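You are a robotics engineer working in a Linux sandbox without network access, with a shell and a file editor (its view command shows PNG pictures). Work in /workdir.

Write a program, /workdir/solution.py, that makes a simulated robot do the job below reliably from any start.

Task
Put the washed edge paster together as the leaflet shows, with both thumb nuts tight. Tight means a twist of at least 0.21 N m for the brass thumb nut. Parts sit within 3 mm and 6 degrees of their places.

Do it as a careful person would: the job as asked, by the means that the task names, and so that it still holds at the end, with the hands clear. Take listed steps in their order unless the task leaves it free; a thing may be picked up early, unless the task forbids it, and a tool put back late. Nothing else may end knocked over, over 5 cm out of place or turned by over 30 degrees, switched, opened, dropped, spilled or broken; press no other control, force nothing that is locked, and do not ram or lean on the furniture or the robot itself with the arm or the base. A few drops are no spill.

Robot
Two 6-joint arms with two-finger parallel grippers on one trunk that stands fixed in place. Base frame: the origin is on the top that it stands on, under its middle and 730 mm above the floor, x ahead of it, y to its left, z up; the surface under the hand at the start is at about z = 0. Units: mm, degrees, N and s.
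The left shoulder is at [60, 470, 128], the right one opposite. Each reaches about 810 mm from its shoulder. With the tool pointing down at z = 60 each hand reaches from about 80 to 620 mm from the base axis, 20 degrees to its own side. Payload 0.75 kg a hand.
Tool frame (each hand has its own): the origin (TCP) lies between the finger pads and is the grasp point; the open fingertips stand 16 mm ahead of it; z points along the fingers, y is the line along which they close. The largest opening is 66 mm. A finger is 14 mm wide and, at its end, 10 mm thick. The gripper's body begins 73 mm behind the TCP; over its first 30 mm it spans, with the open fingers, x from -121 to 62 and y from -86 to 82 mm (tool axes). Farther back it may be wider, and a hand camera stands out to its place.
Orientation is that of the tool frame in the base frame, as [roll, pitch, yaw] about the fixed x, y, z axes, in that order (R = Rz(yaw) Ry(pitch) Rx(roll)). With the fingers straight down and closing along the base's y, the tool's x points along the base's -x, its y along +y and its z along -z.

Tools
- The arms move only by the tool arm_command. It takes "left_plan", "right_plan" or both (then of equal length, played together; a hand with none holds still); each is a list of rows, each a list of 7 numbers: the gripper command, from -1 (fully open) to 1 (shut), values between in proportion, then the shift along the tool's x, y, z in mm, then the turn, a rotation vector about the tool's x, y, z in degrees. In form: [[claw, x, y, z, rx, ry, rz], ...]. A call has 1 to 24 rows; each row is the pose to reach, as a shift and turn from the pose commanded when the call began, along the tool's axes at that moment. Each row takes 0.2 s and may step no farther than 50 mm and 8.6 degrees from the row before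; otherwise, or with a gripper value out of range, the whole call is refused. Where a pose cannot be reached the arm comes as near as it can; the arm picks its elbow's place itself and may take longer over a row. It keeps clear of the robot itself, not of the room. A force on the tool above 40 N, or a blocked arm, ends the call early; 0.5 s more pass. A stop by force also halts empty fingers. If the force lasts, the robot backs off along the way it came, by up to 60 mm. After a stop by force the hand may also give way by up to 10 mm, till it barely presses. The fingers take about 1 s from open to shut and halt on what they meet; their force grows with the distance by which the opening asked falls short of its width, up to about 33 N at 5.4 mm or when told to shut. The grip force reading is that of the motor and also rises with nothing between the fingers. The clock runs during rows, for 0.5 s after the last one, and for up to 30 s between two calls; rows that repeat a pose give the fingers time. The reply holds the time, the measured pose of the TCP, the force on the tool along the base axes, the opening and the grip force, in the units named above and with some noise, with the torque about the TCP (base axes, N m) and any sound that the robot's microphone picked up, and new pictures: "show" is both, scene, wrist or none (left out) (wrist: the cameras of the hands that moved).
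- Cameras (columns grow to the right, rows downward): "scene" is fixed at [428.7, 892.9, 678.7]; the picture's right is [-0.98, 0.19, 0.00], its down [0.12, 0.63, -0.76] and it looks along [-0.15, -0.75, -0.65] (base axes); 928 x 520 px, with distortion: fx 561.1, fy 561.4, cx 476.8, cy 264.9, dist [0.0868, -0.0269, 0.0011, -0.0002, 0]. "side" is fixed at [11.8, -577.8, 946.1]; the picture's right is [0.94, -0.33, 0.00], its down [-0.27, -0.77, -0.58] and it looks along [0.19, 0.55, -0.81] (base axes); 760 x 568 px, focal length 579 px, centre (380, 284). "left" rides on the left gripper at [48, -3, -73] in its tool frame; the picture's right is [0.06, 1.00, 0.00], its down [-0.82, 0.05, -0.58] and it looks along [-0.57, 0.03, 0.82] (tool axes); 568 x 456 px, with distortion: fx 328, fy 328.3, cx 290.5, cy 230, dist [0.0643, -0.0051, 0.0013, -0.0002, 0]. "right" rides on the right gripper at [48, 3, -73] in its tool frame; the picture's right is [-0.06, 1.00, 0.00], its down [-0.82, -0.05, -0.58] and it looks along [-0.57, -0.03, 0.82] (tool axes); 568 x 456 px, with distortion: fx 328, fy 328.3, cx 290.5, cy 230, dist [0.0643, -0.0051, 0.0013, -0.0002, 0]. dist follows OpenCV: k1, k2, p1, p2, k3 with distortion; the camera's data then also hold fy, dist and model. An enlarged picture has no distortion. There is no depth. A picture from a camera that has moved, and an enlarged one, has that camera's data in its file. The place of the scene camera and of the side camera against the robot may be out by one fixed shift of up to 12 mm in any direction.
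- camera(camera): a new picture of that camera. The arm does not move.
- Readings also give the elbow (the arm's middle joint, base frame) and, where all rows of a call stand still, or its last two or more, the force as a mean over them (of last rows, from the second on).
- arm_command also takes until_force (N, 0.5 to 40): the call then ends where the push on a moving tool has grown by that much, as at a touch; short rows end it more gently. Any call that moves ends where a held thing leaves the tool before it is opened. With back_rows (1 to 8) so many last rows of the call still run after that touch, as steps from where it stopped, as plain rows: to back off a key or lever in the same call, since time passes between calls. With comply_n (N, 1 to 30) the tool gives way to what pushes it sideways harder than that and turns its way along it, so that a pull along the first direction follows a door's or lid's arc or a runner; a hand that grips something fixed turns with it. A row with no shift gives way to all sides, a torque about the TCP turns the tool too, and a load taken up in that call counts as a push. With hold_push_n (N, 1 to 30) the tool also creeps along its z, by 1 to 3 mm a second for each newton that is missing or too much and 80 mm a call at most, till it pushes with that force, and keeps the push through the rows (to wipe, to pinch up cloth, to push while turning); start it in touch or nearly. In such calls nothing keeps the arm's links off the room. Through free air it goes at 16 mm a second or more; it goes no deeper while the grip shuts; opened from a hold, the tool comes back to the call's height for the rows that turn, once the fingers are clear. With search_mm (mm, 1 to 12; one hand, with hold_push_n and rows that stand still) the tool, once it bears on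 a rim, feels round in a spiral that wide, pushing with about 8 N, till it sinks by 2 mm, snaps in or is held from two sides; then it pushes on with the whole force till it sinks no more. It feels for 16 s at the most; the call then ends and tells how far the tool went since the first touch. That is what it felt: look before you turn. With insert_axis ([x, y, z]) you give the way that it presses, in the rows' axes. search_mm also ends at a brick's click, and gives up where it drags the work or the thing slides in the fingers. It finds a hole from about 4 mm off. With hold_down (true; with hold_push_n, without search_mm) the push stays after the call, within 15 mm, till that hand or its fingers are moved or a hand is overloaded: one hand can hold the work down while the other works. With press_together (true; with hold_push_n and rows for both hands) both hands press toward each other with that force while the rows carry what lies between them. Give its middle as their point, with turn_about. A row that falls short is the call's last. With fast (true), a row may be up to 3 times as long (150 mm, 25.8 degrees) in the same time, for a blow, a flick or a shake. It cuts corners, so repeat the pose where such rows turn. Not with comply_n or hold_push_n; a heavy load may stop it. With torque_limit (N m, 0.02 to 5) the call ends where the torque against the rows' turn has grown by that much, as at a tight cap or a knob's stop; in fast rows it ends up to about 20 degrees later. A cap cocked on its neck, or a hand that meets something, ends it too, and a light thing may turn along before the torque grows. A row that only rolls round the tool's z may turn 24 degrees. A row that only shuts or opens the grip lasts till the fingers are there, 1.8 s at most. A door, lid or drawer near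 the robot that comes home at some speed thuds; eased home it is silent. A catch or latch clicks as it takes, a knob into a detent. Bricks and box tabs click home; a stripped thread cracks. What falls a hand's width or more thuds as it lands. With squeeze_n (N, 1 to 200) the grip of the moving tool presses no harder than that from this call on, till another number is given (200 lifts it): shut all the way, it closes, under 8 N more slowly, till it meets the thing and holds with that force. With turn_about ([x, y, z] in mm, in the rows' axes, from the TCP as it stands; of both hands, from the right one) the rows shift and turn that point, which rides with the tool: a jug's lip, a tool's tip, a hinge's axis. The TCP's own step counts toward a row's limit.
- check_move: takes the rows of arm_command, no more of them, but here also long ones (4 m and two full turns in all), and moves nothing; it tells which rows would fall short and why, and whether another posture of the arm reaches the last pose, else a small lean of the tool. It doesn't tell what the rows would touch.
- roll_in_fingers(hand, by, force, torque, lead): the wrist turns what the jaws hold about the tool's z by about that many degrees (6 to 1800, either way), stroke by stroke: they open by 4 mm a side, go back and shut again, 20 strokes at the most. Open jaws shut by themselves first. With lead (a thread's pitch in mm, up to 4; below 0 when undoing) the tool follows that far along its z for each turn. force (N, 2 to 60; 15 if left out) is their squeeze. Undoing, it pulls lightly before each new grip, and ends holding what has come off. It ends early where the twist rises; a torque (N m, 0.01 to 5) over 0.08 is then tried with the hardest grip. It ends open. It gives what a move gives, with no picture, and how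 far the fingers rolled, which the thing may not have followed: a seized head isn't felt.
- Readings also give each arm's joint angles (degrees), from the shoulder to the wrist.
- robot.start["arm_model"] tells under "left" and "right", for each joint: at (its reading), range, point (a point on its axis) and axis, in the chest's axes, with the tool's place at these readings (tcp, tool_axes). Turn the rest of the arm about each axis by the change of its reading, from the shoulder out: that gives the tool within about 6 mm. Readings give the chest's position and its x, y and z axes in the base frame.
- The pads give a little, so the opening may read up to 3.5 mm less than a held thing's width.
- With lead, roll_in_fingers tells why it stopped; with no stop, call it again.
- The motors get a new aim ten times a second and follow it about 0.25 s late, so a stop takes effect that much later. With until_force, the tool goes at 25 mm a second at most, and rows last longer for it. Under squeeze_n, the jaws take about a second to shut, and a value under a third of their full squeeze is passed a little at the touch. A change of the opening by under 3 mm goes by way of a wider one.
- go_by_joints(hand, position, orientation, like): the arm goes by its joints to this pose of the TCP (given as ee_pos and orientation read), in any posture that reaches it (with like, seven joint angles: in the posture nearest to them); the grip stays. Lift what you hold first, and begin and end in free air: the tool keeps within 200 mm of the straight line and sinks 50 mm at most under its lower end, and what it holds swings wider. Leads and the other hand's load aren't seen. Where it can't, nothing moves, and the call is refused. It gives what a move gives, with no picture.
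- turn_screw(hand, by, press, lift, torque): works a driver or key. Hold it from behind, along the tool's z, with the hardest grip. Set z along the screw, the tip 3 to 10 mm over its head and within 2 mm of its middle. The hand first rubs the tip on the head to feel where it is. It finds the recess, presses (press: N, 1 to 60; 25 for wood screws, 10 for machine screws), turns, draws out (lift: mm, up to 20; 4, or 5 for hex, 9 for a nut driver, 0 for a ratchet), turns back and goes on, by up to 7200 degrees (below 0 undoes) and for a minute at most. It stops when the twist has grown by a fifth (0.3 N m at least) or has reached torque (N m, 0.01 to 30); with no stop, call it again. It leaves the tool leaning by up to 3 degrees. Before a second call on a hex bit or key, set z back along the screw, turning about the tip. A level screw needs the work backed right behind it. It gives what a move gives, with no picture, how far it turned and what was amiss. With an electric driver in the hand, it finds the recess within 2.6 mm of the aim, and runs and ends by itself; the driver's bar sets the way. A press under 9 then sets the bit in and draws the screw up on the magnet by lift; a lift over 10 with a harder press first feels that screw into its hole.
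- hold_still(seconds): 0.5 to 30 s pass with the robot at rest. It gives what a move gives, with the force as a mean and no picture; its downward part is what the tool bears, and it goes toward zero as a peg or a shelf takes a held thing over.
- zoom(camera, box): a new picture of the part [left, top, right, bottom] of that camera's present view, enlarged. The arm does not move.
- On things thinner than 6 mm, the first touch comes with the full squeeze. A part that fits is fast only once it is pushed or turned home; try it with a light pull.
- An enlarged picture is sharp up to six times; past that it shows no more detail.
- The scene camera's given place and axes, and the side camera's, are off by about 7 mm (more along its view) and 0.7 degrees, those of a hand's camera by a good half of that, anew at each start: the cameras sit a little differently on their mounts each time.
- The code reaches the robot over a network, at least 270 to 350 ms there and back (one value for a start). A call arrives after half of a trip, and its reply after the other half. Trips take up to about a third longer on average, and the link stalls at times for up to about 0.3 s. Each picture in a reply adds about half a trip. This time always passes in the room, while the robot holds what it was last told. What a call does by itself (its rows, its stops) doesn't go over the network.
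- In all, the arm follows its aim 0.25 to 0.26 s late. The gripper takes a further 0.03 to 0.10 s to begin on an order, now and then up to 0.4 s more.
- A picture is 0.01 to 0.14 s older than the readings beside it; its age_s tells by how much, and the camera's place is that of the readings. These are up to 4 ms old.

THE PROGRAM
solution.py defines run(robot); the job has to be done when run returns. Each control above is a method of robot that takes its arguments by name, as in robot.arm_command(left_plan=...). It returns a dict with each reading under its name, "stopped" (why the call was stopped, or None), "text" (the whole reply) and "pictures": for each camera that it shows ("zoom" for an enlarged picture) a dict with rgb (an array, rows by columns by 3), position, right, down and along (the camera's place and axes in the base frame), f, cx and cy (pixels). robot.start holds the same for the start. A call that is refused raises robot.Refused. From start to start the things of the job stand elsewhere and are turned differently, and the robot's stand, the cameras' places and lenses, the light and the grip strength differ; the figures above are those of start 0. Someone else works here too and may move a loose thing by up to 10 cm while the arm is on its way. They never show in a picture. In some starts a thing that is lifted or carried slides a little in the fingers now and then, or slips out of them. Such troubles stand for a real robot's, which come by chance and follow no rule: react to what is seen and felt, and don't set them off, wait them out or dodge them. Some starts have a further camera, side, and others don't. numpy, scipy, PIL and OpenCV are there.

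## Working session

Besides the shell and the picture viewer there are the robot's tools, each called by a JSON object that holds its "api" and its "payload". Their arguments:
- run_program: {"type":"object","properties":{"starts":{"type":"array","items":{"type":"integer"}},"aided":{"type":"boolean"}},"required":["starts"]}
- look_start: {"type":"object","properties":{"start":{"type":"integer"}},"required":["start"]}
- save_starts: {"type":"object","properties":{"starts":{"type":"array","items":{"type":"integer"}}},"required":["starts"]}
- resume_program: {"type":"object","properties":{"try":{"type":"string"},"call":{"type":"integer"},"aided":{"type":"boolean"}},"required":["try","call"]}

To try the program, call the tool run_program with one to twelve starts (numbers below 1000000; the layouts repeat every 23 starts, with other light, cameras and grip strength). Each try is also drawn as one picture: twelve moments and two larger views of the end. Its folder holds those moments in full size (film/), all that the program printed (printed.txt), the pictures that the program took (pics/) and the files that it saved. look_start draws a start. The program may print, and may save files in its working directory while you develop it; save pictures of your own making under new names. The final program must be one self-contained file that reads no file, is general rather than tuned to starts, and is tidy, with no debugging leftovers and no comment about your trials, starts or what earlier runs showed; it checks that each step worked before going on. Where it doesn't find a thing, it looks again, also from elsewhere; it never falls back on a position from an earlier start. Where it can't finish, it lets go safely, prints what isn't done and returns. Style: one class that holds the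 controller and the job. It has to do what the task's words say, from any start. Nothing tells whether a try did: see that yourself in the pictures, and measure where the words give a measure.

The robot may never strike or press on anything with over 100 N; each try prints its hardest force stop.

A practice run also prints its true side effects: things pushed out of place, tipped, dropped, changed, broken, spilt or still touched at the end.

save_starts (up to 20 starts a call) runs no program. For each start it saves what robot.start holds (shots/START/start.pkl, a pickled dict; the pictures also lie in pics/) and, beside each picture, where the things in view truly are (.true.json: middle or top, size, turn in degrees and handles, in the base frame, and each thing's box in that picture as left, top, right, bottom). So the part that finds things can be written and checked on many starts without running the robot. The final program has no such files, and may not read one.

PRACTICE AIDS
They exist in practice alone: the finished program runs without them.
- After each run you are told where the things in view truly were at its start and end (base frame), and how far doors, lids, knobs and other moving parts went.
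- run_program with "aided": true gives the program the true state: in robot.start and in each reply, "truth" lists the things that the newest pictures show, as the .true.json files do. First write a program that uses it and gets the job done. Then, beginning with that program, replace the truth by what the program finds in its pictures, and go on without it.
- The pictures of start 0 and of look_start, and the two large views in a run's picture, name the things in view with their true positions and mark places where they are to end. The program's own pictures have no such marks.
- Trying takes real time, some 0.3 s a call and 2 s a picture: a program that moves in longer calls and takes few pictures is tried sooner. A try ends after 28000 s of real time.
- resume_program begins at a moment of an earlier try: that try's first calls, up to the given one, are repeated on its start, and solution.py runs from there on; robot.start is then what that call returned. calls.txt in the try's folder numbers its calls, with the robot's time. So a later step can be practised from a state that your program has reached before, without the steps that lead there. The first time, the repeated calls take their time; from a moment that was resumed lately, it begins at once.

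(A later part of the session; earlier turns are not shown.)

```bash
cd /workdir; ls; wc -l src/*; cat src/a_geom.py src/b_view.py
```

```text
__pycache__
dev.py
dims.py
ed.py
ex.py
harness.py
lay.py
lay.txt
mont.py
old
pics
pk.py
runs
shots
solution.py
src
start0
sv.py
t1.py
t10.py
t11.py
t12.py
t13.py
t14.py
t15.py
t16.py
t17.py
t18.py
t19.py
t2.py
t20.py
t3.py
t4.py
t5.py
t6.py
t7.py
t8.py
t9.py
v
  173 src/a_geom.py
  261 src/b_view.py
  236 src/c_models.py
  169 src/d_arm.py
  299 src/e_plan.py
  139 src/f_find.py
  711 src/g_job.py
 1988 total
import functools
import itertools
from types import SimpleNamespace as Record

import cv2
import numpy as np
from scipy.ndimage import gaussian_filter1d, maximum_filter1d
from scipy.spatial import ConvexHull
from scipy.spatial.transform import Rotation

X, Y, Z = np.eye(3)
DOWN = np.diag([-1.0, 1.0, -1.0, 1.0])


# ---------------------------------------------------------------- poses (4 x 4, mm, degrees)

def shift(x=0.0, y=0.0, z=0.0):
    pose = np.eye(4)
    pose[:3, 3] = x, y, z
    return pose


def turn(axis, degrees):
    pose = np.eye(4)
    pose[:3, :3] = cv2.Rodrigues(np.radians(degrees) * np.asarray(axis, float))[0]
    return pose


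def inv(pose):
    out = np.eye(4)
    out[:3, :3] = pose[:3, :3].T
    out[:3, 3] = -pose[:3, :3].T @ pose[:3, 3]
    return out


def carry(pose, points):
    return points @ pose[:3, :3].T + pose[:3, 3]


def from_step(step):
    """The pose that shifts by step[:3] and turns by the rotation vector step[3:]."""
    pose = turn(step[3:], 1.0)
    pose[:3, 3] = step[:3]
    return pose


def to_step(pose):
    return np.r_[pose[:3, 3], np.degrees(Rotation.from_matrix(pose[:3, :3]).as_rotvec())]


def unit(vectors):
    return vectors / (np.linalg.norm(vectors, axis=-1, keepdims=True) + 1e-12)


def yaw_of(pose):
    return np.degrees(np.arctan2(pose[1, 0], pose[0, 0]))


def wrap(degrees):
    return (degrees + 180.0) % 360.0 - 180.0


# ---------------------------------------------------------------- shapes: unions of convex solids

def solid(corners, colour=None, rounding=0.0):
    """A convex solid. One without a colour is only kept clear of, and never looked for in a picture."""
    return Record(corners=np.array(corners, float), colour=colour, rounding=rounding)


def block(xs, ys, zs, colour=None, rounding=0.0):
    return solid(list(itertools.product(xs, ys, zs)), colour, rounding)


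def circle(radius, sides):
    angles = np.arange(sides) * 2 * np.pi / sides
    return radius * np.c_[np.cos(angles), np.sin(angles)]


def peg(x, y, profile, colour=None, sides=16):
    """An upright round solid; profile lists (z, radius)."""
    return solid([(x + a, y + b, z) for z, r in profile for a, b in circle(r, sides)], colour)


def drum(profile, colour, sides=24):
    """A round solid about the x axis; profile lists (x, radius)."""
    return solid([(x, a, b) for x, r in profile for a, b in circle(r, sides)], colour)


def faces_and_edges(corners):
    hull = ConvexHull(corners)
    _, first, face_of = np.unique(hull.equations.round(5) + 0.0, axis=0, return_index=True, return_inverse=True)
    planes, face_of, edges = hull.equations[first], face_of.ravel(), []
    for i, triangle in enumerate(hull.simplices):
        for k, j in enumerate(hull.neighbors[i]):
            if j > i and planes[face_of[i], :3] @ planes[face_of[j], :3] < 0.99999:
                a, b = np.delete(triangle, k)
                edges.append((corners[a], corners[b], planes[face_of[i], :3], planes[face_of[j], :3]))
    return planes, edges


def depth_inside(shape, points):
    """How deep each point lies in the shape (below 0: about how far outside)."""
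    height = shape.planes[:, :3] @ points.T + shape.planes[:, 3:]
    return -np.min([face.max(axis=0) for face in np.split(height, shape.first_plane[1:])], axis=0)


def make_shape(solids, rims=(), spacing=1.0, coarse=5.0):
    """Planes for ray and clearance tests, and points along the edges that a camera can see.

    rims are further outlines on its top or bottom, such as holes, as (corner points, colour)."""
    planes, rows, colours, wire = [], [], [], []

    def add_edge(a, b, normal_a, normal_b, rounding, colour):
        count = max(1, round(np.linalg.norm(b - a) / spacing))
        for share in (np.arange(count) + 0.5) / count:
            rows.append(np.r_[a + share * (b - a), unit(b - a), normal_a, normal_b, rounding])
            colours.append(colour)

    for part in solids:
        faces, edges = faces_and_edges(part.corners)
        planes.append(faces)
        for edge in edges:
            wire.append(np.linspace(edge[0], edge[1], int(np.linalg.norm(edge[1] - edge[0]) / coarse) + 2))
            if part.colour:
                add_edge(*edge, part.rounding, part.colour)
    for outline, colour in rims:
        facing = Z if outline[0, 2] > 0 else -Z
        for a, b in zip(outline, np.roll(outline, -1, axis=0)):
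            add_edge(a, b, facing, facing, -1.0, colour)
    corners = np.vstack([part.corners for part in solids])
    shape = Record(solids=solids, planes=np.vstack(planes), low=corners.min(axis=0), high=corners.max(axis=0),
                   first_plane=np.cumsum([0] + [len(p) for p in planes[:-1]]), corners=corners)
    wire = np.vstack(wire)
    shape.wire = wire[np.unique((wire / 2).round(), axis=0, return_index=True)[1]]
    shape.middle = (shape.low + shape.high) / 2
    shape.radius = np.linalg.norm(corners - shape.middle, axis=1).max()
    if rows:
        rows = np.array(rows)
        points, normal_a, normal_b, rim = rows[:, :3], rows[:, 6:9], rows[:, 9:12], rows[:, 12] < 0
        overlap = (normal_a * normal_b).sum(axis=1, keepdims=True)
        covered = sum(depth_inside(shape, points + 0.15 * face + 0.3 * unit(overlap * face - other)) > 0
                      for face, other in ((normal_a, normal_b), (normal_b, normal_a)))
        keep = np.flatnonzero(rim | (covered == 0))
        keep = np.random.default_rng(0).permutation(keep)
        shape.edge = Record(point=points[keep], along=rows[keep, 3:6], normal_a=normal_a[keep],
                            normal_b=normal_b[keep], rounding=np.maximum(rows[keep, 12], 0), rim=rim[keep],
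                            colour=np.array(colours)[keep])
    return shape


def gap_between(shape_a, pose_a, shape_b, pose_b, far=30.0):
    """About how far apart two shapes are; below 0 where they overlap, and at most far."""
    if np.linalg.norm(carry(pose_a, shape_a.middle) - carry(pose_b, shape_b.middle)) > (
            shape_a.radius + shape_b.radius + far):
        return far
    gap, between = far, inv(pose_b) @ pose_a
    for shape, points in ((shape_b, carry(between, shape_a.wire)), (shape_a, carry(inv(between), shape_b.wire))):
        points = points[((points > shape.low - gap) & (points < shape.high + gap)).all(axis=1)]
        if len(points):
            gap = min(gap, -depth_inside(shape, points).max())
    return gap


def hidden_by(shape, eye, points, margin=0.0):
    """Whether the shape, grown by margin, lies between the eye and each point (all in the shape's axes)."""
    normals = shape.planes[:, :3].astype(np.float32)
    start = normals @ eye.astype(np.float32) + (shape.planes[:, 3] - margin).astype(np.float32)
    slope = (points - eye).astype(np.float32) @ normals.T
    slope[np.abs(slope) < 1e-6] = 1e-6
    cross = -start / slope
    enter = np.maximum.reduceat(np.where(slope < 0, cross, 0.0), shape.first_plane, axis=1)
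    leave = np.minimum.reduceat(np.where(slope > 0, cross, 1.0), shape.first_plane, axis=1)
    return (enter < leave).any(axis=1)


# ---------------------------------------------------------------- pictures

def camera_pose(picture):
    pose = np.eye(4)
    u, _, vt = np.linalg.svd(np.c_[picture["right"], picture["down"], picture["along"]])
    pose[:3, :3], pose[:3, 3] = u @ vt, picture["position"]
    return pose


def make_view(picture, white=None):
    """A picture with its lens, as log brightness and two colour shares, white balanced on the grey table."""
    rgb = np.asarray(picture["rgb"], np.float32) + 6.0
    if white is None:
        sample = rgb[::4, ::4].reshape(-1, 3)
        sample = sample[(sample.min(axis=1) > 65) & (sample.max(axis=1) < 1.35 * sample.min(axis=1))]
        white = np.median(sample / sample.mean(axis=1, keepdims=True), axis=0) if len(sample) > 50 else np.ones(3)
    rgb = cv2.GaussianBlur(rgb / np.float32(white), (0, 0), 0.7)
    red, green, blue = cv2.split(rgb)
    total = red + green + blue
    tone = cv2.merge([np.log(total / 3), 2.12 * (red - green) / total, 1.22 * (red + green - 2 * blue) / total])
    return Record(rgb=picture["rgb"], tone=tone, white=white, pose=camera_pose(picture), size=rgb.shape[1::-1],
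                  focal=np.array([picture["f"], picture.get("fy", picture["f"])]), masks={}, slopes=None,
                  centre=np.array([picture["cx"], picture["cy"]]) - 0.5,
                  dist=np.array(picture.get("dist", np.zeros(5)), float))


def project(view, points):
    """Pixels of points given in the camera's axes."""
    depth = np.maximum(points[..., 2], 1.0)
    x, y = points[..., 0] / depth, points[..., 1] / depth
    k1, k2, p1, p2, fx, fy, cx, cy = np.r_[view.dist[:4], view.focal, view.centre].tolist()
    square = np.minimum(x * x + y * y, 2.0)
    gain = 1 + square * (k1 + k2 * square) + 2 * p1 * y + 2 * p2 * x
    return np.stack([(x * gain + p2 * square) * fx + cx, (y * gain + p1 * square) * fy + cy], axis=-1)


def in_picture(view, pixels, border=2):
    columns, rows = pixels[..., 0], pixels[..., 1]
    return (np.minimum(columns, rows) >= border) & (columns < view.size[0] - border) & (rows < view.size[1] - border)


HUES = {"green": (188, 22, 0.14), "blue": (246, 14, 0.28), "red": (33, 9, 0.42), "gold": (73, 8, 0.42),
        "wood": (57, 6, 0.28)}
GREYS = ("steel", "white", "black")


def colour_mask(view, colour):
    """How well, from 0 to 1, each pixel has the colour. Paper is what outshines the table."""
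    if colour not in view.masks:
        a, b = view.tone[..., 1], view.tone[..., 2]
        strength = np.hypot(a, b)
        if colour in HUES:
            hue, width, least = HUES[colour]
            off = np.abs(wrap(np.degrees(np.arctan2(b, a)) - hue))
            mask = np.clip(2.0 - off / width, 0, 1) * np.clip(2 * strength / least - 1, 0, 1)
        else:
            mask = np.clip(2.5 - strength / 0.1, 0, 1)
        if colour == "paper":
            light = view.tone[..., 0]
            mask *= np.clip((light - np.percentile(light[light > light.mean() - 0.2], 30)) / 0.2 - 0.6, 0, 1)
        view.masks[colour] = mask.astype(np.float32)
    return view.masks[colour]


def sample(image, pixels):
    pixels = pixels.astype(np.float32)
    return cv2.remap(image, pixels[..., 0], pixels[..., 1], cv2.INTER_LINEAR, borderMode=cv2.BORDER_REPLICATE)


def outline_mask(view, shape, pose):
    """The pixels that the shape covers when it has this pose in the camera's axes."""
    mask = np.zeros(view.size[::-1], np.uint8)
    for part in shape.solids:
        corners = carry(pose, part.corners)
        ahead, behind = corners[corners[:, 2] > 10], corners[corners[:, 2] <= 10, None]
        if len(ahead):
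            cuts = behind + (ahead - behind) * (10 - behind[..., 2:]) / (ahead[:, 2:] - behind[..., 2:])
            pixels = project(view, np.vstack([ahead, cuts.reshape(-1, 3)]))
            cv2.fillConvexPoly(mask, cv2.convexHull((pixels * 8).round().astype(np.int32)), 1, shift=3)
    return mask


def visible_edges(view, shape, pose, screens=(), most=500, whole=False):
    """The edge points of a shape that this view shows (whole: also beyond its border). Poses are in its axes.

    screens lists (shape, pose, margin) of other things that may stand in the way."""
    edge, eye = shape.edge, inv(pose)[:3, 3]
    sight = unit(edge.point - eye)
    face_a, face_b = -(edge.normal_a * sight).sum(axis=1), -(edge.normal_b * sight).sum(axis=1)
    contour = face_a * face_b < 0
    sharp = (edge.normal_a * edge.normal_b).sum(axis=1) < 0.8
    crease = (np.minimum(face_a, face_b) > 0.08) & (sharp | edge.rim) & (edge.colour != "black")
    side = np.cross(sight, edge.along)
    index = np.flatnonzero((contour | crease) & (np.linalg.norm(side, axis=1) > 0.25))
    if not whole:
        index = index[in_picture(view, project(view, carry(pose, edge.point[index])), 3)]
    index = index[:3 * most]
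    middle = unit(edge.normal_a[index] + edge.normal_b[index])
    side = unit(side[index])
    side *= np.where((side * middle).sum(axis=1) < 0, -1, 1)[:, None]
    clear = ~hidden_by(shape, eye, edge.point[index] + 0.2 * middle - 0.3 * sight[index])
    points = edge.point[index] + edge.rounding[index, None] * (
        np.where(contour[index, None], side, middle) - np.sqrt(2) * middle)
    seen = carry(pose, points)
    clear &= seen[:, 2] > 20
    for other, other_pose, margin in screens:
        back = inv(other_pose)
        clear[clear] = ~hidden_by(other, back[:3, 3], carry(back, seen[clear]), margin)
    keep = np.flatnonzero(clear)[:most]
    index, points, seen, side = index[keep], points[keep], seen[keep], side[keep]
    pixels = project(view, seen)
    tangent = unit(project(view, seen + 0.1 * edge.along[index] @ pose[:3, :3].T) - pixels)
    normal = np.c_[tangent[:, 1], -tangent[:, 0]]
    outward = project(view, seen + 0.1 * side @ pose[:3, :3].T) - pixels
    normal *= np.where((normal * outward).sum(axis=1) < 0, -1, 1)[:, None]
    outer = contour[index] & ~hidden_by(shape, eye, eye + 1.6 * (edge.point[index] + 1.5 * side - eye))
    return Record(index=index, point=points, pixel=pixels, normal=normal, contour=contour[index], outer=outer,
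                  colour=edge.colour[index])


def slopes_of(view):
    if view.slopes is None:
        weighted = view.tone * np.float32([1.0, 1.3, 1.3])
        view.slopes = [cv2.Scharr(weighted, -1, *order, scale=1 / 32) for order in ((1, 0), (0, 1))]
    return view.slopes


def edge_strength(view, edges, reach):
    """For each edge point, how much the picture looks like that edge at -reach .. reach pixels across it."""
    normal = edges.normal[:, None, :]
    tangent = normal[..., ::-1] * (1, -1)
    line = edges.pixel[:, None, :] + np.arange(-reach, reach + 1)[None, :, None] * normal
    slope_x, slope_y = (sum(sample(s, line + k * tangent) for k in (-2, -1, 0, 1, 2)) / 5 for s in slopes_of(view))
    across = np.linalg.norm(slope_x * normal[..., :1] + slope_y * normal[..., 1:], axis=2)
    along = np.linalg.norm(slope_x * tangent[..., :1] + slope_y * tangent[..., 1:], axis=2)
    weight = np.clip(1.5 - 2.5 * along / (across + 1e-4), 0, 1) * in_picture(view, line)
    for colour in set(edges.colour):
        rows = edges.colour == colour
        mask = colour_mask(view, colour)
        inner, beyond = (sample(mask, line[rows] + k * normal[rows]) for k in (-2.5, 2.5))
        if colour in HUES:
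            weight[rows] *= np.where(edges.outer[rows, None], inner * (1 - 0.85 * beyond), inner * beyond)
        else:
            weight[rows] *= 0.15 + 0.85 * inner
    return across, weight


def find_peaks(across, weight, count=6):
    """The strongest few edges on each search line: where they are (pixels) and how good (0 to 1)."""
    before, here, after = across[:, :-2], across[:, 1:-1], across[:, 2:]
    good = np.where((here > before) & (here >= after), weight[:, 1:-1] * here ** 2 / (here ** 2 + 0.02 ** 2), 0)
    place = np.arange(here.shape[1]) - here.shape[1] // 2 + 0.5 * (after - before) / np.maximum(
        2 * here - before - after, 1e-6) * (good > 0)
    best = np.argsort(-good, axis=1)[:, :count]
    return np.take_along_axis(place, best, 1), np.take_along_axis(good, best, 1)


def edge_jacobian(view, edges, pose):
    """Pixels that each edge point moves across its edge for a step of the shape in its own axes."""
    seen = carry(pose, edges.point)
    scale = edges.normal * view.focal / seen[:, 2:]
    pull = np.c_[scale, -(scale * seen[:, :2]).sum(axis=1) / seen[:, 2]] @ pose[:3, :3]
    return np.c_[pull, np.radians(np.cross(edges.point, pull))]


def settle(jacobian, place, good, starts, offset, widths, worth):
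    """From each start, climb to the nearest step that lays the edges on peaks. Steps are in units of the prior."""
    steps = starts
    for width in widths:
        miss = place[None] - (steps @ jacobian.T).astype(np.float32)[..., None]
        like = good[None] * np.exp(-0.5 * (miss / width) ** 2)
        total = like.sum(axis=2) + 0.15
        share = like.sum(axis=2) / total * worth / width ** 2
        pull = (like * miss).sum(axis=2) / total * worth / width ** 2
        stiffness = np.einsum("sn,ni,nj->sij", share, jacobian, jacobian, optimize=True) + np.eye(len(offset))
        steps = steps + np.linalg.solve(stiffness, (pull @ jacobian - steps - offset)[..., None])[..., 0]
    score = worth * np.log(total / 0.15).sum(axis=1) - 0.5 * ((steps + offset) ** 2).sum(axis=1)
    return steps, score, stiffness, like.max(axis=2)


def best_starts(jacobian, place, good, offset, reach, rng, keep=10):
    """Search the whole prior, from coarse to fine, for the steps that lay most edges on peaks."""
    table = np.zeros((len(place), 2 * reach + 1), np.float32)
    np.maximum.at(table, (np.arange(len(place))[:, None], np.clip(place.round().astype(int) + reach, 0, 2 * reach)),
                  good)
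    rows, size = np.arange(len(place)) * table.shape[1], len(offset)
    moves, directions = np.linalg.eigh(jacobian.T @ jacobian / len(place))
    moves = np.sqrt(np.maximum(moves, 1e-9))
    steps = np.vstack([np.zeros(size), 1.2 * rng.normal(size=(2500, size)) - offset])
    width = max(moves.max() / 5, 1.0)
    while True:
        field = gaussian_filter1d(maximum_filter1d(table, int(width) * 2 + 1, axis=1), 0.6 * width, axis=1)
        columns = np.clip((steps @ jacobian.T).round().astype(int) + reach, 0, 2 * reach)
        score = field.ravel()[rows + columns].mean(axis=1) - 0.003 * ((steps + offset) ** 2).sum(axis=1)
        steps = steps[np.argsort(-score)[:60]]
        if width <= 1.0:
            break
        width = max(width / 1.7, 1.0)
        spread = np.minimum(1.3 * width / moves, 0.6)
        steps = np.vstack([steps, np.repeat(steps, 25, axis=0) + rng.normal(size=(1500, size)) * spread @ directions.T])
    chosen = [steps[0]]
    for step in steps[1:]:
        if len(chosen) < keep and min(np.linalg.norm((step - other) @ directions * moves) for other in chosen) > 1.0:
            chosen.append(step)
    return np.array(chosen)


def fit_shape(views, shape, guess, spread, search=True, most=400):
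    """Lay a shape's edges on the pictures.

    views lists (view, the camera's pose, screens) in the axes of guess. spread (6 x k) is the square root of
    the guess's covariance, as steps in the shape's own axes. Gives the pose, its covariance and the share of
    the edges that were found."""
    rng = np.random.default_rng(1)
    offset, pose = np.zeros(spread.shape[1]), guess
    fit = Record(pose=guess, support=0.0, outer_support=0.0, count=0, covariance=spread @ spread.T, score=0.0)
    for stage in ("wide", "near", "fine") if search else ("near", "fine"):
        seen = []
        for view, camera, screens in views:
            back = inv(camera)
            edges = visible_edges(view, shape, back @ pose, [(s, back @ p, m) for s, p, m in screens], most)
            if len(edges.index) >= 8:
                seen.append((view, edges, edge_jacobian(view, edges, back @ pose) @ spread))
        if not seen:
            return fit
        jacobian = np.vstack([item[2] for item in seen])
        doubt = np.percentile(np.linalg.norm(jacobian, axis=1), 90)
        reach = int(np.clip({"wide": 3 * doubt + 4, "near": min(doubt + 4, 9), "fine": 4}[stage], 4, 110))
        peaks = [find_peaks(*edge_strength(view, edges, reach + 1), count=min(reach // 2 + 1, 12))
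                 for view, edges, _ in seen]
        place, good = (np.vstack(column).astype(np.float32) for column in zip(*peaks))
        worth = min(1.0, 60.0 / len(place))
        if stage == "fine":
            starts, widths = np.zeros((1, len(offset))), (1.2, 1.0, 0.8, 0.8, 0.8, 0.8)
        else:
            narrow = 1.0 if stage == "wide" else min(1.0, 3.0 / doubt)
            starts = narrow * best_starts(jacobian * narrow, place, good, offset * narrow, reach, rng)
            widths = (2.0, 1.5, 1.2, 1.0, 1.0)
        steps, score, stiffness, found = settle(jacobian, place, good, starts, offset, widths, worth)
        best = np.argmax(score)
        offset, pose = offset + steps[best], pose @ from_step(spread @ steps[best])
    outer = np.concatenate([edges.outer for _, edges, _ in seen])
    found = np.minimum(found[best] / 0.4, 1.0)
    return Record(pose=pose, support=found.mean(), outer_support=found[outer].mean() if outer.any() else 0.0,
                  count=len(found), covariance=spread @ np.linalg.inv(stiffness[best]) @ spread.T,
                  score=score[best], surprise=np.linalg.norm(offset))


def spread_of(millimetres, degrees, axes=np.eye(4)):
    """A spread (6 x 6) for shifts along and turns about the given axes, which are a pose in the shape's own."""
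    spread = np.zeros((6, 6))
    spread[:3, :3] = spread[3:, 3:] = axes[:3, :3]
    spread[:3, 3:] = np.radians(np.cross(axes[:3, 3], axes[:3, :3].T).T)
    return spread * np.r_[np.broadcast_to(millimetres, 3), np.broadcast_to(degrees, 3)]


def root_of(covariance):
    sizes, directions = np.linalg.eigh(covariance)
    return directions * np.sqrt(np.maximum(sizes, 1e-9))
```

```bash
cd /workdir; cat src/c_models.py src/d_arm.py
```

```text
# ---------------------------------------------------------------- the edge paster and what stands around it

def frame_shape():
    """Origin under the middle of the base plate; x to the right and y to the rear, seen from the label."""
    parts = [block((-105, 105), (-80, 80), (0, 14), "green", 3.0)]

    def wall(xs, ys, top, rounding=0.4):
        parts.append(block(xs, ys, (13.99, top), "green", rounding))

    for side in (-1, 1):
        def across(*values):
            return [side * value for value in values]

        wall(across(71.85, 84.15), (19.9, 41.7), 93, 1.0)
        wall(across(71.85, 84.15), (-25.7, -3.9), 93, 1.0)
        wall(across(71.85, 84.15), (-25.7, 41.7), 34, 1.0)
        parts.append(peg(78 * side, 31, [(92.99, 4), (117.8, 4), (119, 3)], "steel"))
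        parts.append(peg(78 * side, -15, [(92.99, 3), (99.8, 3), (101.8, 2)], "steel"))
        wall(across(46.6, 50.6), (-10, 26), 22)
        wall((-30, 30), np.add(8, across(28.1, 32)), 22)
        wall(across(40.6, 45.6), (42.2, 67.6), 26)
        for xs, ys in (((40.5, 44.5), (-73.4, -22.7)), ((53.6, 57.6), (-73.4, -22.7)),
                       ((40.5, 57.6), (-73.4, -69.6)), ((40.5, 57.6), (-26.6, -22.7))):
            wall(across(*xs), ys, 26)
    wall((-45.6, 45.6), (62.6, 67.6), 26)
    wall((-30, 30), (39.9, 43.4), 22)
    return make_shape(parts, spacing=1.5)


def bearing_shape(colour, floor, height):
    parts = [block((-13, 13), (-11.1, 11.1), (0, floor), colour)]
    for side in (-1, 1):
        cheek = [(5.5, floor - 0.01), (11.1, floor - 0.01), (11.1, height), (7.2, height), (5.5, height - 1.7)]
        parts.append(solid([(x, side * y, z) for x in (-13, 13) for y, z in cheek], colour))
        flange = [(8.3, 0), (13, 0), (13, height), (6.8, height), (6.8, 3)]
        parts += [solid([(end * x, side * y, z) for y in (11.09, 16) for x, z in flange], colour) for end in (-1, 1)]
    return make_shape(parts, spacing=0.5)


def roller_shape(radius, knob):
    parts = [drum([(-94, 5), (101 if knob else 94, 5)], "steel", 16),
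             drum([(-64, 6.5), (-62, 8), (62, 8), (64, 6.5)], "steel"),
             drum([(-38, radius - 0.7), (-37.3, radius), (37.3, radius), (38, radius - 0.7)], "steel", 36)]
    if knob:
        parts.append(drum([(100, 24.6), (101.3, 25.9), (112.7, 25.9), (114, 24.6)], "red", 36))
    return make_shape(parts)


def rounded_outline(half_x, half_y, radius, z):
    corner = circle(radius, 16)
    return np.array([(sx * (half_x - radius) + corner[k % 16, 0], sy * (half_y - radius) + corner[k % 16, 1], z)
                     for first, (sx, sy) in enumerate(((1, 1), (-1, 1), (-1, -1), (1, -1)))
                     for k in range(4 * first, 4 * first + 5)])


def trough_shape():
    return make_shape([solid(np.vstack([rounded_outline(46, 27.5, 2.5, z) for z in (0, 26)]), "white", 0.6)])


def keeper_shape():
    holes = [(np.c_[circle(4.6, 24) + (0, y), np.full(24, z)], "steel") for y in (-23, 23) for z in (0, 12)]
    return make_shape([block((-11, 11), (-36, 36), (0, 12), "steel", 0.3)], holes, 0.7)


def nut_shape():
    parts = [peg(0, 0, [(5.5, 13.75), (17, 13.75)], "gold", 24), peg(0, 0, [(0, 8.5), (5.51, 8.5)], "gold", 24)]
    return make_shape(parts, [(np.c_[circle(4.25, 24), np.full(24, z)], "gold") for z in (0, 17)], 0.5)


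def wiper_shape():
    return make_shape([block((-40, 40), (0, 10), (0, 75), "red", 0.5), block((-40, 40), (0, 18), (0, 14), "red", 0.5),
                       block((-37, 37), (-17.5, 0.01), (35, 39), "red", 0.5)])


def feed_table_shape():
    legs = [block((45 * side, 53 * side), (-27, 15), (0, 56), "gold", 0.5) for side in (-1, 1)]
    return make_shape([block((-53, 53), (-27, 27), (50, 56), "gold", 0.5),
                       block((-4, 4), (-27, 11), (50, 78), "gold", 0.5)] + legs)


def cradle_shape():
    parts = [block((-75, 75), (-62, 62), (0, 8.5), "wood", 0.3)]
    for xs in ((-57.5, -47.5), (47.5, 57.5)):
        parts.append(block(xs, (-59, 59), (8.49, 26), "wood"))
        parts += [block(xs, ys, (25.99, 36), "wood") for ys in ((-59, -46), (-27, -12), (12, 27), (46, 59))]
    return make_shape(parts, spacing=1.5)


def leaflet_shape():
    board = [(x, y, z) for x in (-210, 210) for y, z in ((-96.5, 3), (-93, 0), (46.5, 262), (43, 265))]
    return make_shape([solid(board, "paper"), block((-175, 175), (-90, 96), (0, 4))], spacing=3.0, coarse=15.0)


def open_tips_shape():
    """The outline of the wide open fingertips, exact as the hand's own camera sees it."""
    corners = ((8.5, 33.1, 16), (-1.4, 32.6, 16), (-1.4, 33.1, 16), (18.1, 52, -30), (-16.3, 36.3, -30))
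    shape = make_shape([solid([(x, side * y, z) for x, y, z in corners], "black") for side in (-1, 1)], spacing=0.5)
    shape.edge = Record(**{name: rows[shape.edge.point[:, 2] > -29] for name, rows in vars(shape.edge).items()})
    return shape


def finger_solids(opening, sections):
    """A solid for each finger; sections lists (z, the span in x, the span in y from the pad outward)."""
    return [solid([(x, side * (opening / 2 + y), z) for z, xs, ys in sections for x in xs for y in ys])
            for side in (-1, 1)]


@functools.lru_cache(maxsize=None)
def finger_shape(opening):
    """Both fingers as the hand's camera sees them, opened by a whole number of millimetres."""
    front = ((FINGERTIP, (-1.5, 8.5), (0, 1.2)), (-30, (-18, 18.1), (3.4, 19)), (-44, (-25, 21), (4.5, 23)))
    root = ((-44, (-25, 25.5), (5.5, 26.5)), (-59, (-27, 27), (6.5, 26.5)), (-74, (-22, 22), (7, 26.5)))
    return make_shape(finger_solids(opening, front) + finger_solids(opening, root))


@functools.lru_cache(maxsize=None)
def hand_shape(opening):
    rail = [(a * x, b * y, z) for x, y in ((22, 80), (31, 15)) for a in (-1, 1) for b in (-1, 1) for z in (-74, -108)]
    housing = ((-121, -102), (-100, -89), (-28, -103), (-28, -125), (-118, -138))
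    camera = ((52, -68), (30, -76), (30, -86), (53, -92), (64, -81))
    finger = ((FINGERTIP, (-7, 8.5), (0, 10)), (-47, (-26, 27), (4.7, 26.5)), (-74, (-22, 22), (6.5, 26.5)))
    return make_shape(finger_solids(opening, finger) + [
        solid(rail), solid([(x, y, z) for x, z in housing for y in (-23, 23)]),
        solid([(x, y, z) for x, z in camera for y in (-10, 10)]), block((-34, 34), (-42, 42), (-235, -108))],
        coarse=6.0)


def grasps_round(point, axis, width, bite=6.0, cost=0.0, across=2.5):
    """Grasps that close along the axis on the point, from every side; the fingertips pass it by bite."""
    side = np.roll(axis, 1)
    level = np.eye(4)
    level[:3] = np.c_[np.cross(axis, side), axis, side, point]
    return [(level @ turn(Y, angle) @ turn(Z, flip) @ shift(-across, 0, bite - FINGERTIP), width, cost)
            for angle in range(0, 360, 10) for flip in (0, 180)]


def resting_poses(shape, centre, twins):
    """The different ways in which a shape with this centre of mass can lie on the table, upright first."""
    planes, downs, rests = faces_and_edges(shape.corners)[0], [], []
    for plane in planes[np.argsort(planes[:, 2])]:
        down, height = plane[:3], plane[:3] @ centre + plane[3]
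        stable = (planes[:, :3] @ (centre - height * down) + planes[:, 3]).max() < 1e-3
        if stable and height > -60 and all((twins[:, :3, :3] @ down @ other).max() < 0.985 for other in downs):
            axis = np.cross(down, -Z) if abs(down[2]) < 0.9999 else X
            downs.append(down)
            rests.append(shift(z=-plane[3]) @ turn(unit(axis), np.degrees(np.arccos(np.clip(-down[2], -1, 1)))))
    return rests


def make_kind(name, shape, colour, centre=(0, 0, 0), grasps=(), twins=(np.eye(4),), round_about=None, mark=None,
              yaws=None):
    """twins are the turns that lay the part onto itself; round_about is the axis of a round part; mark is a
    point amid its colour."""
    kind = Record(name=name, shape=shape, colour=colour, twins=np.array(twins), round_about=round_about, yaws=yaws,
                  centre=np.array(centre, float), mark=np.array(mark or centre, float), rests=[np.eye(4)])
    if grasps:
        kind.grasps, kind.widths, kind.costs = (np.array(column) for column in zip(*grasps))
        kind.rests = resting_poses(shape, kind.centre, kind.twins)
    return kind


def make_thing(kind, pose):
    """One thing on the table. seat is its place in the frame once it is there; done, that it was seen to sit right."""
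    return Record(kind=kind, pose=pose, seat=None, done=False, tight=False)


FINGERTIP, PAD_MIDDLE = 16.0, 2.5
HALF_TURNS = [np.eye(4), turn(Z, 180)]
ROLLS = [turn(X, angle) for angle in range(0, 360, 10)]

FRAME = make_kind("frame", frame_shape(), "green", (0, 0, 14))
CRADLE = make_kind("cradle", cradle_shape(), "wood", (0, 0, 9), twins=HALF_TURNS)
LEAFLET = make_kind("leaflet", leaflet_shape(), "paper", (0, -82, 30), yaws=(-110, -70))
TROUGH = make_kind(
    "trough", trough_shape(), "white", (0, 0, 10),
    grasps_round((0, 0, 20), Y, 55) + grasps_round((15, 0, 11), Y, 55, 5, 2.0)
    + grasps_round((0, 25, 13), Z, 26, 7, 3.0), HALF_TURNS)
BRASS_BEARING = make_kind(
    "brass bearing", bearing_shape("gold", 12.5, 24), "gold", (0, 0, 11),
    grasps_round((0, 0, 9), X, 26, 5) + grasps_round((9, 0, 12), Y, 32, 5, 3.0), HALF_TURNS)
BLUE_BEARING = make_kind(
    "blue bearing", bearing_shape("blue", 22.5, 34), "blue", (0, 0, 15),
    grasps_round((0, 0, 19), X, 26, 5) + grasps_round((0, 10, 27), X, 26, 5, 1.0)
    + grasps_round((9, 0, 17), Y, 32, 5, 3.0), HALF_TURNS)
STEEL_ROLLER = make_kind(
    "steel roller", roller_shape(18, True), "red", (10, 0, 0), grasps_round((10, 0, 0), Y, 36, 7.5), ROLLS, X,
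    (107, 0, 0))
RUBBER_ROLLER = make_kind(
    "rubber roller", roller_shape(15, False), "steel", (0, 0, 0), grasps_round((0, 0, 0), Y, 30, 8),
    [half @ roll for half in HALF_TURNS for roll in ROLLS], X)
KEEPER = make_kind(
    "keeper plate", keeper_shape(), "steel", (0, 0, 6),
    grasps_round((0, 0, 6), X, 22, 3) + grasps_round((2, 10, 6), Z, 12, 4, 3.0),
    HALF_TURNS + [shift(z=12) @ turn(axis, 180) for axis in (X, Y)])
NUT = make_kind(
    "thumb nut", nut_shape(), "gold", (0, 0, 10), grasps_round((0, 0, 11), X, 27.5, 5, across=0.0),
    [turn(Z, angle) for angle in range(0, 360, 15)], Z)
FEED_TABLE = make_kind(
    "feed table", feed_table_shape(), "gold", (0, -3, 43),
    grasps_round((0, -5, 66), X, 8, 7) + grasps_round((0, -18, 68), X, 8, 6, 2.0)
    + [grasp for side in (-1, 1) for grasp in grasps_round((49 * side, -12, 25), X, 8, 6, 3.0)
       + grasps_round((35 * side, 0, 53), Y, 54, 6, 3.0)])
WIPER = make_kind(
    "wiper", wiper_shape(), "red", (0, 5, 34),
    grasps_round((0, 5, 60), Y, 10, 8) + [
        grasp for side in (-1, 1) for grasp in grasps_round((22 * side, 5, 60), Y, 10, 8, 2.0)
        + grasps_round((18 * side, -10, 37), Z, 4, 4, 3.0) + grasps_round((18 * side, 15.5, 7), Z, 14, 3, 3.0)])

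# The leaflet's steps: the part, its places in the frame, and the height of its origin where it first meets the frame.
STEPS = [(TROUGH, [(0, 8, 14)], 22),
         (BRASS_BEARING, [(-78, 8, 34), (78, 8, 34)], 93),
         (STEEL_ROLLER, [(0, 8, 51.5)], 64),
         (BLUE_BEARING, [(-78, 8, 58), (78, 8, 58)], 93),
         (RUBBER_ROLLER, [(0, 8, 85.5)], 98),
         (KEEPER, [(-78, 8, 93), (78, 8, 93)], 119),
         (NUT, [(-78, 31, 112), (78, 31, 112)], 119),
         (FEED_TABLE, [(0, -42, 14)], 26),
         (WIPER, [(0, 44, 14)], 26)]
# A nut drops to its place above, and is screwed down from there onto the keeper plate.
KEEPER_TOP, THREAD_PITCH, TIGHT = 105.0, 1.5, 0.21
# How many there are of each kind, in the order in which they are best told apart.
STOCK = [(LEAFLET, 1), (CRADLE, 1), (FEED_TABLE, 1), (WIPER, 1), (STEEL_ROLLER, 1), (BLUE_BEARING, 2), (NUT, 2),
         (BRASS_BEARING, 2), (TROUGH, 1), (RUBBER_ROLLER, 1), (KEEPER, 2)]

PEDESTAL = make_shape([peg(0, 0, [(-128, 112), (-112, 112)], sides=8), peg(0, 0, [(-112, 76), (-45, 76)], sides=12),
                       peg(0, 0, [(-45, 62), (35, 55)], sides=12), block((-215, -60), (-55, 55), (-128, -60))],
                      coarse=12.0)
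UPPER_ARM = make_shape([block((-22, 22), (-22, 22), (30, 290)), block((-30, 85), (-48, 48), (270, 330))], coarse=12.0)
MAST = make_shape([peg(-10, 0, [(0, 52), (150, 45)], sides=12),
                   solid([(x + a, b, z) for x, z in ((-10, 140), (-120, 600)) for a, b in circle(36, 8)])], coarse=12.0)
# Until the leaflet has been found, the hands keep out of the space where it may stand.
BACK_OF_TABLE = make_shape([solid([(x, y, z) for y in (-450, 450) for x, z in ((440, 0), (570, 275), (800, 275), (800, 0))])],
                           coarse=15.0)
OPEN_TIPS = open_tips_shape()


# ---------------------------------------------------------------- the arms

LINKS = (((0, 0, 0), Z), ((0, 0, 0), Y), ((59.55, 0, 300), Y), ((0, 0, 300), Z), ((0, 0, 0), Y), ((0, 0, 0), Z))
HAND_LENGTH = 199.7
LOWEST = np.array([-150.0, -80.0, 24.0, -110.0, 15.0, -168.0])
HIGHEST = np.array([150.0, 68.5, 168.0, 110.0, 122.0, 168.0])
# How far each hidden error may be: the joints' zeros, the shoulder's pose, the hand's pose on the wrist.
ERROR_SIZES = np.array([2.0, 1.0, 1.3, 3.0, 1.6, 2.6, 4, 4, 2, 0.3, 0.3, 0.1, 1.5, 1.5, 1.5, 0.3, 0.3, 0.3])
FRAME_DOUBT = np.diag([15.0, 15.0, 0, 0, 0, 3.0])[:, [0, 1, 5]]


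def link_poses(shoulder, joints):
    poses = [shoulder]
    for (offset, axis), angle in zip(LINKS, joints):
        link = turn(axis, angle)
        link[:3, 3] = offset
        poses.append(poses[-1] @ link)
    return poses[1:]


def tool_pose(shoulder, joints):
    return link_poses(shoulder, joints)[-1] @ shift(z=HAND_LENGTH)


def solve_joints(shoulder, tools):
    """The joint angles, elbow up, for any stack of tool poses. Out of reach, the elbow comes out straight."""
    local = inv(shoulder) @ tools
    x, y, z = np.moveaxis(local[..., :3, 3] - HAND_LENGTH * local[..., :3, 2], -1, 0)
    upper, fore, crook = np.hypot(59.55, 300), 300.0, np.arctan2(59.55, 300)
    bend = np.arccos(np.clip((x * x + y * y + z * z - upper ** 2 - fore ** 2) / (2 * upper * fore), -1, 1))
    waist = np.arctan2(y, x)
    lift = np.arctan2(np.hypot(x, y), z) - np.arctan2(fore * np.sin(bend), upper + fore * np.cos(bend))
    cos, sin = np.cos([waist, lift + bend])[..., None], np.sin([waist, lift + bend])[..., None]
    outward = cos[0] * local[..., 0, :3] + sin[0] * local[..., 1, :3]
    row_x = cos[1] * outward - sin[1] * local[..., 2, :3]
    row_y = cos[0] * local[..., 1, :3] - sin[0] * local[..., 0, :3]
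    row_z = sin[1] * outward + cos[1] * local[..., 2, :3]
    return np.degrees(np.stack([waist, lift - crook, bend + crook, np.arctan2(row_y[..., 2], row_x[..., 2]),
                                np.arccos(np.clip(row_z[..., 2], -1, 1)),
                                np.arctan2(row_z[..., 1], -row_z[..., 0])], axis=-1))


def tool_effects(shoulder, joints, point):
    """How a point of the tool shifts (mm) and the tool turns for a degree of each joint (6 x 6, base axes)."""
    poses = link_poses(shoulder, joints)
    axes = np.array([pose[:3, :3] @ axis for pose, (_, axis) in zip(poses, LINKS)])
    arms = carry(poses[-1], point + HAND_LENGTH * Z) - np.array([pose[:3, 3] for pose in poses])
    return np.c_[np.radians(np.cross(axes, arms)), axes].T


def read_joints(reply, hand, shoulder):
    """The joint readings, which come in tenths of a degree, sharpened by the reading of the tool's place."""
    mirror = -1 if hand == "left" else 1
    joints = np.delete(reply[hand + "_joint angles"], 2) * (mirror, 1, 1, mirror, 1, mirror)
    effects = tool_effects(shoulder, joints, np.zeros(3))[:3]
    miss = reply[hand + "_ee_pos"] - tool_pose(shoulder, joints)[:3, 3]
    return joints + effects.T @ np.linalg.solve(effects @ effects.T + 8 * np.eye(3), miss)


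def gravity_sag(joints):
    """By how many degrees the soft joints hang below their aim."""
    upper, fore = np.sin(np.radians([joints[1] + 11, joints[1] + joints[2]]))
    return np.array([0, 0.9 * upper + 0.63 * fore, 0.47 * fore, 0, 0, 0])


def friction_lag(joints):
    """By how many degrees, at the least, friction holds the joints back."""
    return 0.42 * np.abs(gravity_sag(joints)) + (0.08, 0.2, 0.19, 0.13, 0.15, 0.14)


def make_arm(hand, start):
    """An arm as its readings have it (drawn_...) and as it truly stands (shoulder, zeros, tip, mount)."""
    chest = shift(*start["chest position"]).round()
    shoulder = chest @ shift(*start["arm_model"][hand]["point"][1])
    joints = read_joints(start, hand, shoulder)
    mount = inv(tool_pose(shoulder, joints)) @ camera_pose(start["pictures"][hand])
    arm = Record(hand=hand, drawn_shoulder=shoulder, drawn_mount=mount, mount=mount,
                 lens=make_view(start["pictures"][hand]),
                 reading=joints, intent=joints, aim=joints - gravity_sag(joints), leaning=np.zeros(6), adrift=True,
                 claw=-1.0, opening=start[hand + "_opening"], load=None)
    return with_errors(arm, np.zeros(len(ERROR_SIZES)))


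def with_errors(arm, errors):
    sizes = errors * ERROR_SIZES
    arm.errors, arm.zeros = errors, sizes[:6]
    arm.shoulder, arm.tip = arm.drawn_shoulder @ from_step(sizes[6:12]), from_step(sizes[12:])
    return arm


def tool_at(arm, joints):
    """Where the tool truly is at these joint readings."""
    return tool_pose(arm.shoulder, joints + arm.zeros) @ arm.tip


def joints_for(arm, tools):
    return solve_joints(arm.shoulder, tools @ inv(arm.tip)) - arm.zeros


def strain(arm, joints):
    """A cost that grows near the joints' limits and is infinite beyond them."""
    room = np.minimum(joints - LOWEST, HIGHEST - joints)
    room[..., 2] = np.minimum(room[..., 2], joints[..., 2] + arm.zeros[2] - LOWEST[2])
    cost = np.exp(-np.maximum(room, 0) / (5, 2, 11, 25, 6, 5)) @ (1, 1, 3, 1, 1, 1)
    return np.where(room.min(axis=-1) < 0, np.inf, cost)


def lean_into_reach(arm, tool, most=40.0):
    """Joints that bring the TCP there with the hand tipped toward the shoulder as little as may be, or None."""
    joints = joints_for(arm, tool)
    if np.isfinite(strain(arm, joints)):
        return joints
    x, y = unit(tool[:2, 3] - arm.shoulder[:2, 3])
    leans = Rotation.from_rotvec(np.radians(np.arange(0.1, most, 0.1))[:, None] * (y, -x, 0)).as_matrix()
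    tools = np.repeat(tool[None], len(leans), axis=0)
    tools[:, :3, :3] = leans @ tool[:3, :3]
    joints = joints_for(arm, tools)
    within = np.flatnonzero(np.isfinite(strain(arm, joints)))
    return joints[within[0]] if len(within) else None


def fine_step(arm, tool, point):
    """Joints that bring a point of the tool to where this pose has it.

    The three heavy joints cannot make a small step well, least of all backward: the others make up for them."""
    goal = lean_into_reach(arm, tool)
    if goal is None:
        return None
    change, effects = goal - arm.reading, tool_effects(arm.shoulder, arm.reading + arm.zeros, point)
    levers, weighted = np.linalg.norm(effects[:3], axis=0), effects * np.c_[[5, 5, 1.3, 2.5, 2.5, 2.5]]
    wanted, free = weighted @ change, np.ones(6, bool)
    for _ in range(3):
        free[:3] &= (np.abs(change) * levers > np.where(change * arm.leaning < 0, 2.0, 0.6))[:3]
        change = np.zeros(6)
        change[free] = np.linalg.lstsq(weighted[:, free], wanted, rcond=1e-2)[0]
    return arm.reading + change


def frame_in_camera(arm, errors, joints, frame):
    trial = with_errors(Record(**vars(arm)), errors)
    return inv(tool_at(trial, joints) @ trial.mount) @ frame


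def error_effects(arms, arm, joints, frame):
    """The step of the frame, as this arm's camera sees it, for each hidden error of the arms and of its own place."""
    back = inv(frame_in_camera(arm, arm.errors, joints, frame))
    own = np.array([to_step(back @ frame_in_camera(arm, arm.errors + nudge, joints, frame)) / 0.01
                    for nudge in 0.01 * np.eye(len(arm.errors))]).T
    return np.hstack([own * (other is arm) for other in arms] + [FRAME_DOUBT])


def fit_errors(arms, sightings, frame):
    """Find the hidden errors that explain all sightings of the frame. Gives its pose, and their covariance."""
    floor = np.diag([0.4, 0.4, 0.5, 0.12, 0.12, 0.12]) ** 2
    for _ in range(3):
        pull = -np.concatenate([arm.errors for arm in arms] + [np.zeros(3)])
        stiffness = np.eye(len(pull))
        for arm, joints, seen, covariance in sightings:
            effects = error_effects(arms, arm, joints, frame)
            miss = to_step(inv(frame_in_camera(arm, arm.errors, joints, frame)) @ seen)
            weight = np.linalg.inv(covariance + floor)
            stiffness, pull = stiffness + effects.T @ weight @ effects, pull + effects.T @ weight @ miss
        step = np.linalg.solve(stiffness, pull)
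        for arm, change in zip(arms, np.split(step[:-3], len(arms))):
            with_errors(arm, arm.errors + change)
        frame = frame @ from_step(FRAME_DOUBT @ step[-3:])
    return frame, np.linalg.inv(stiffness)
```

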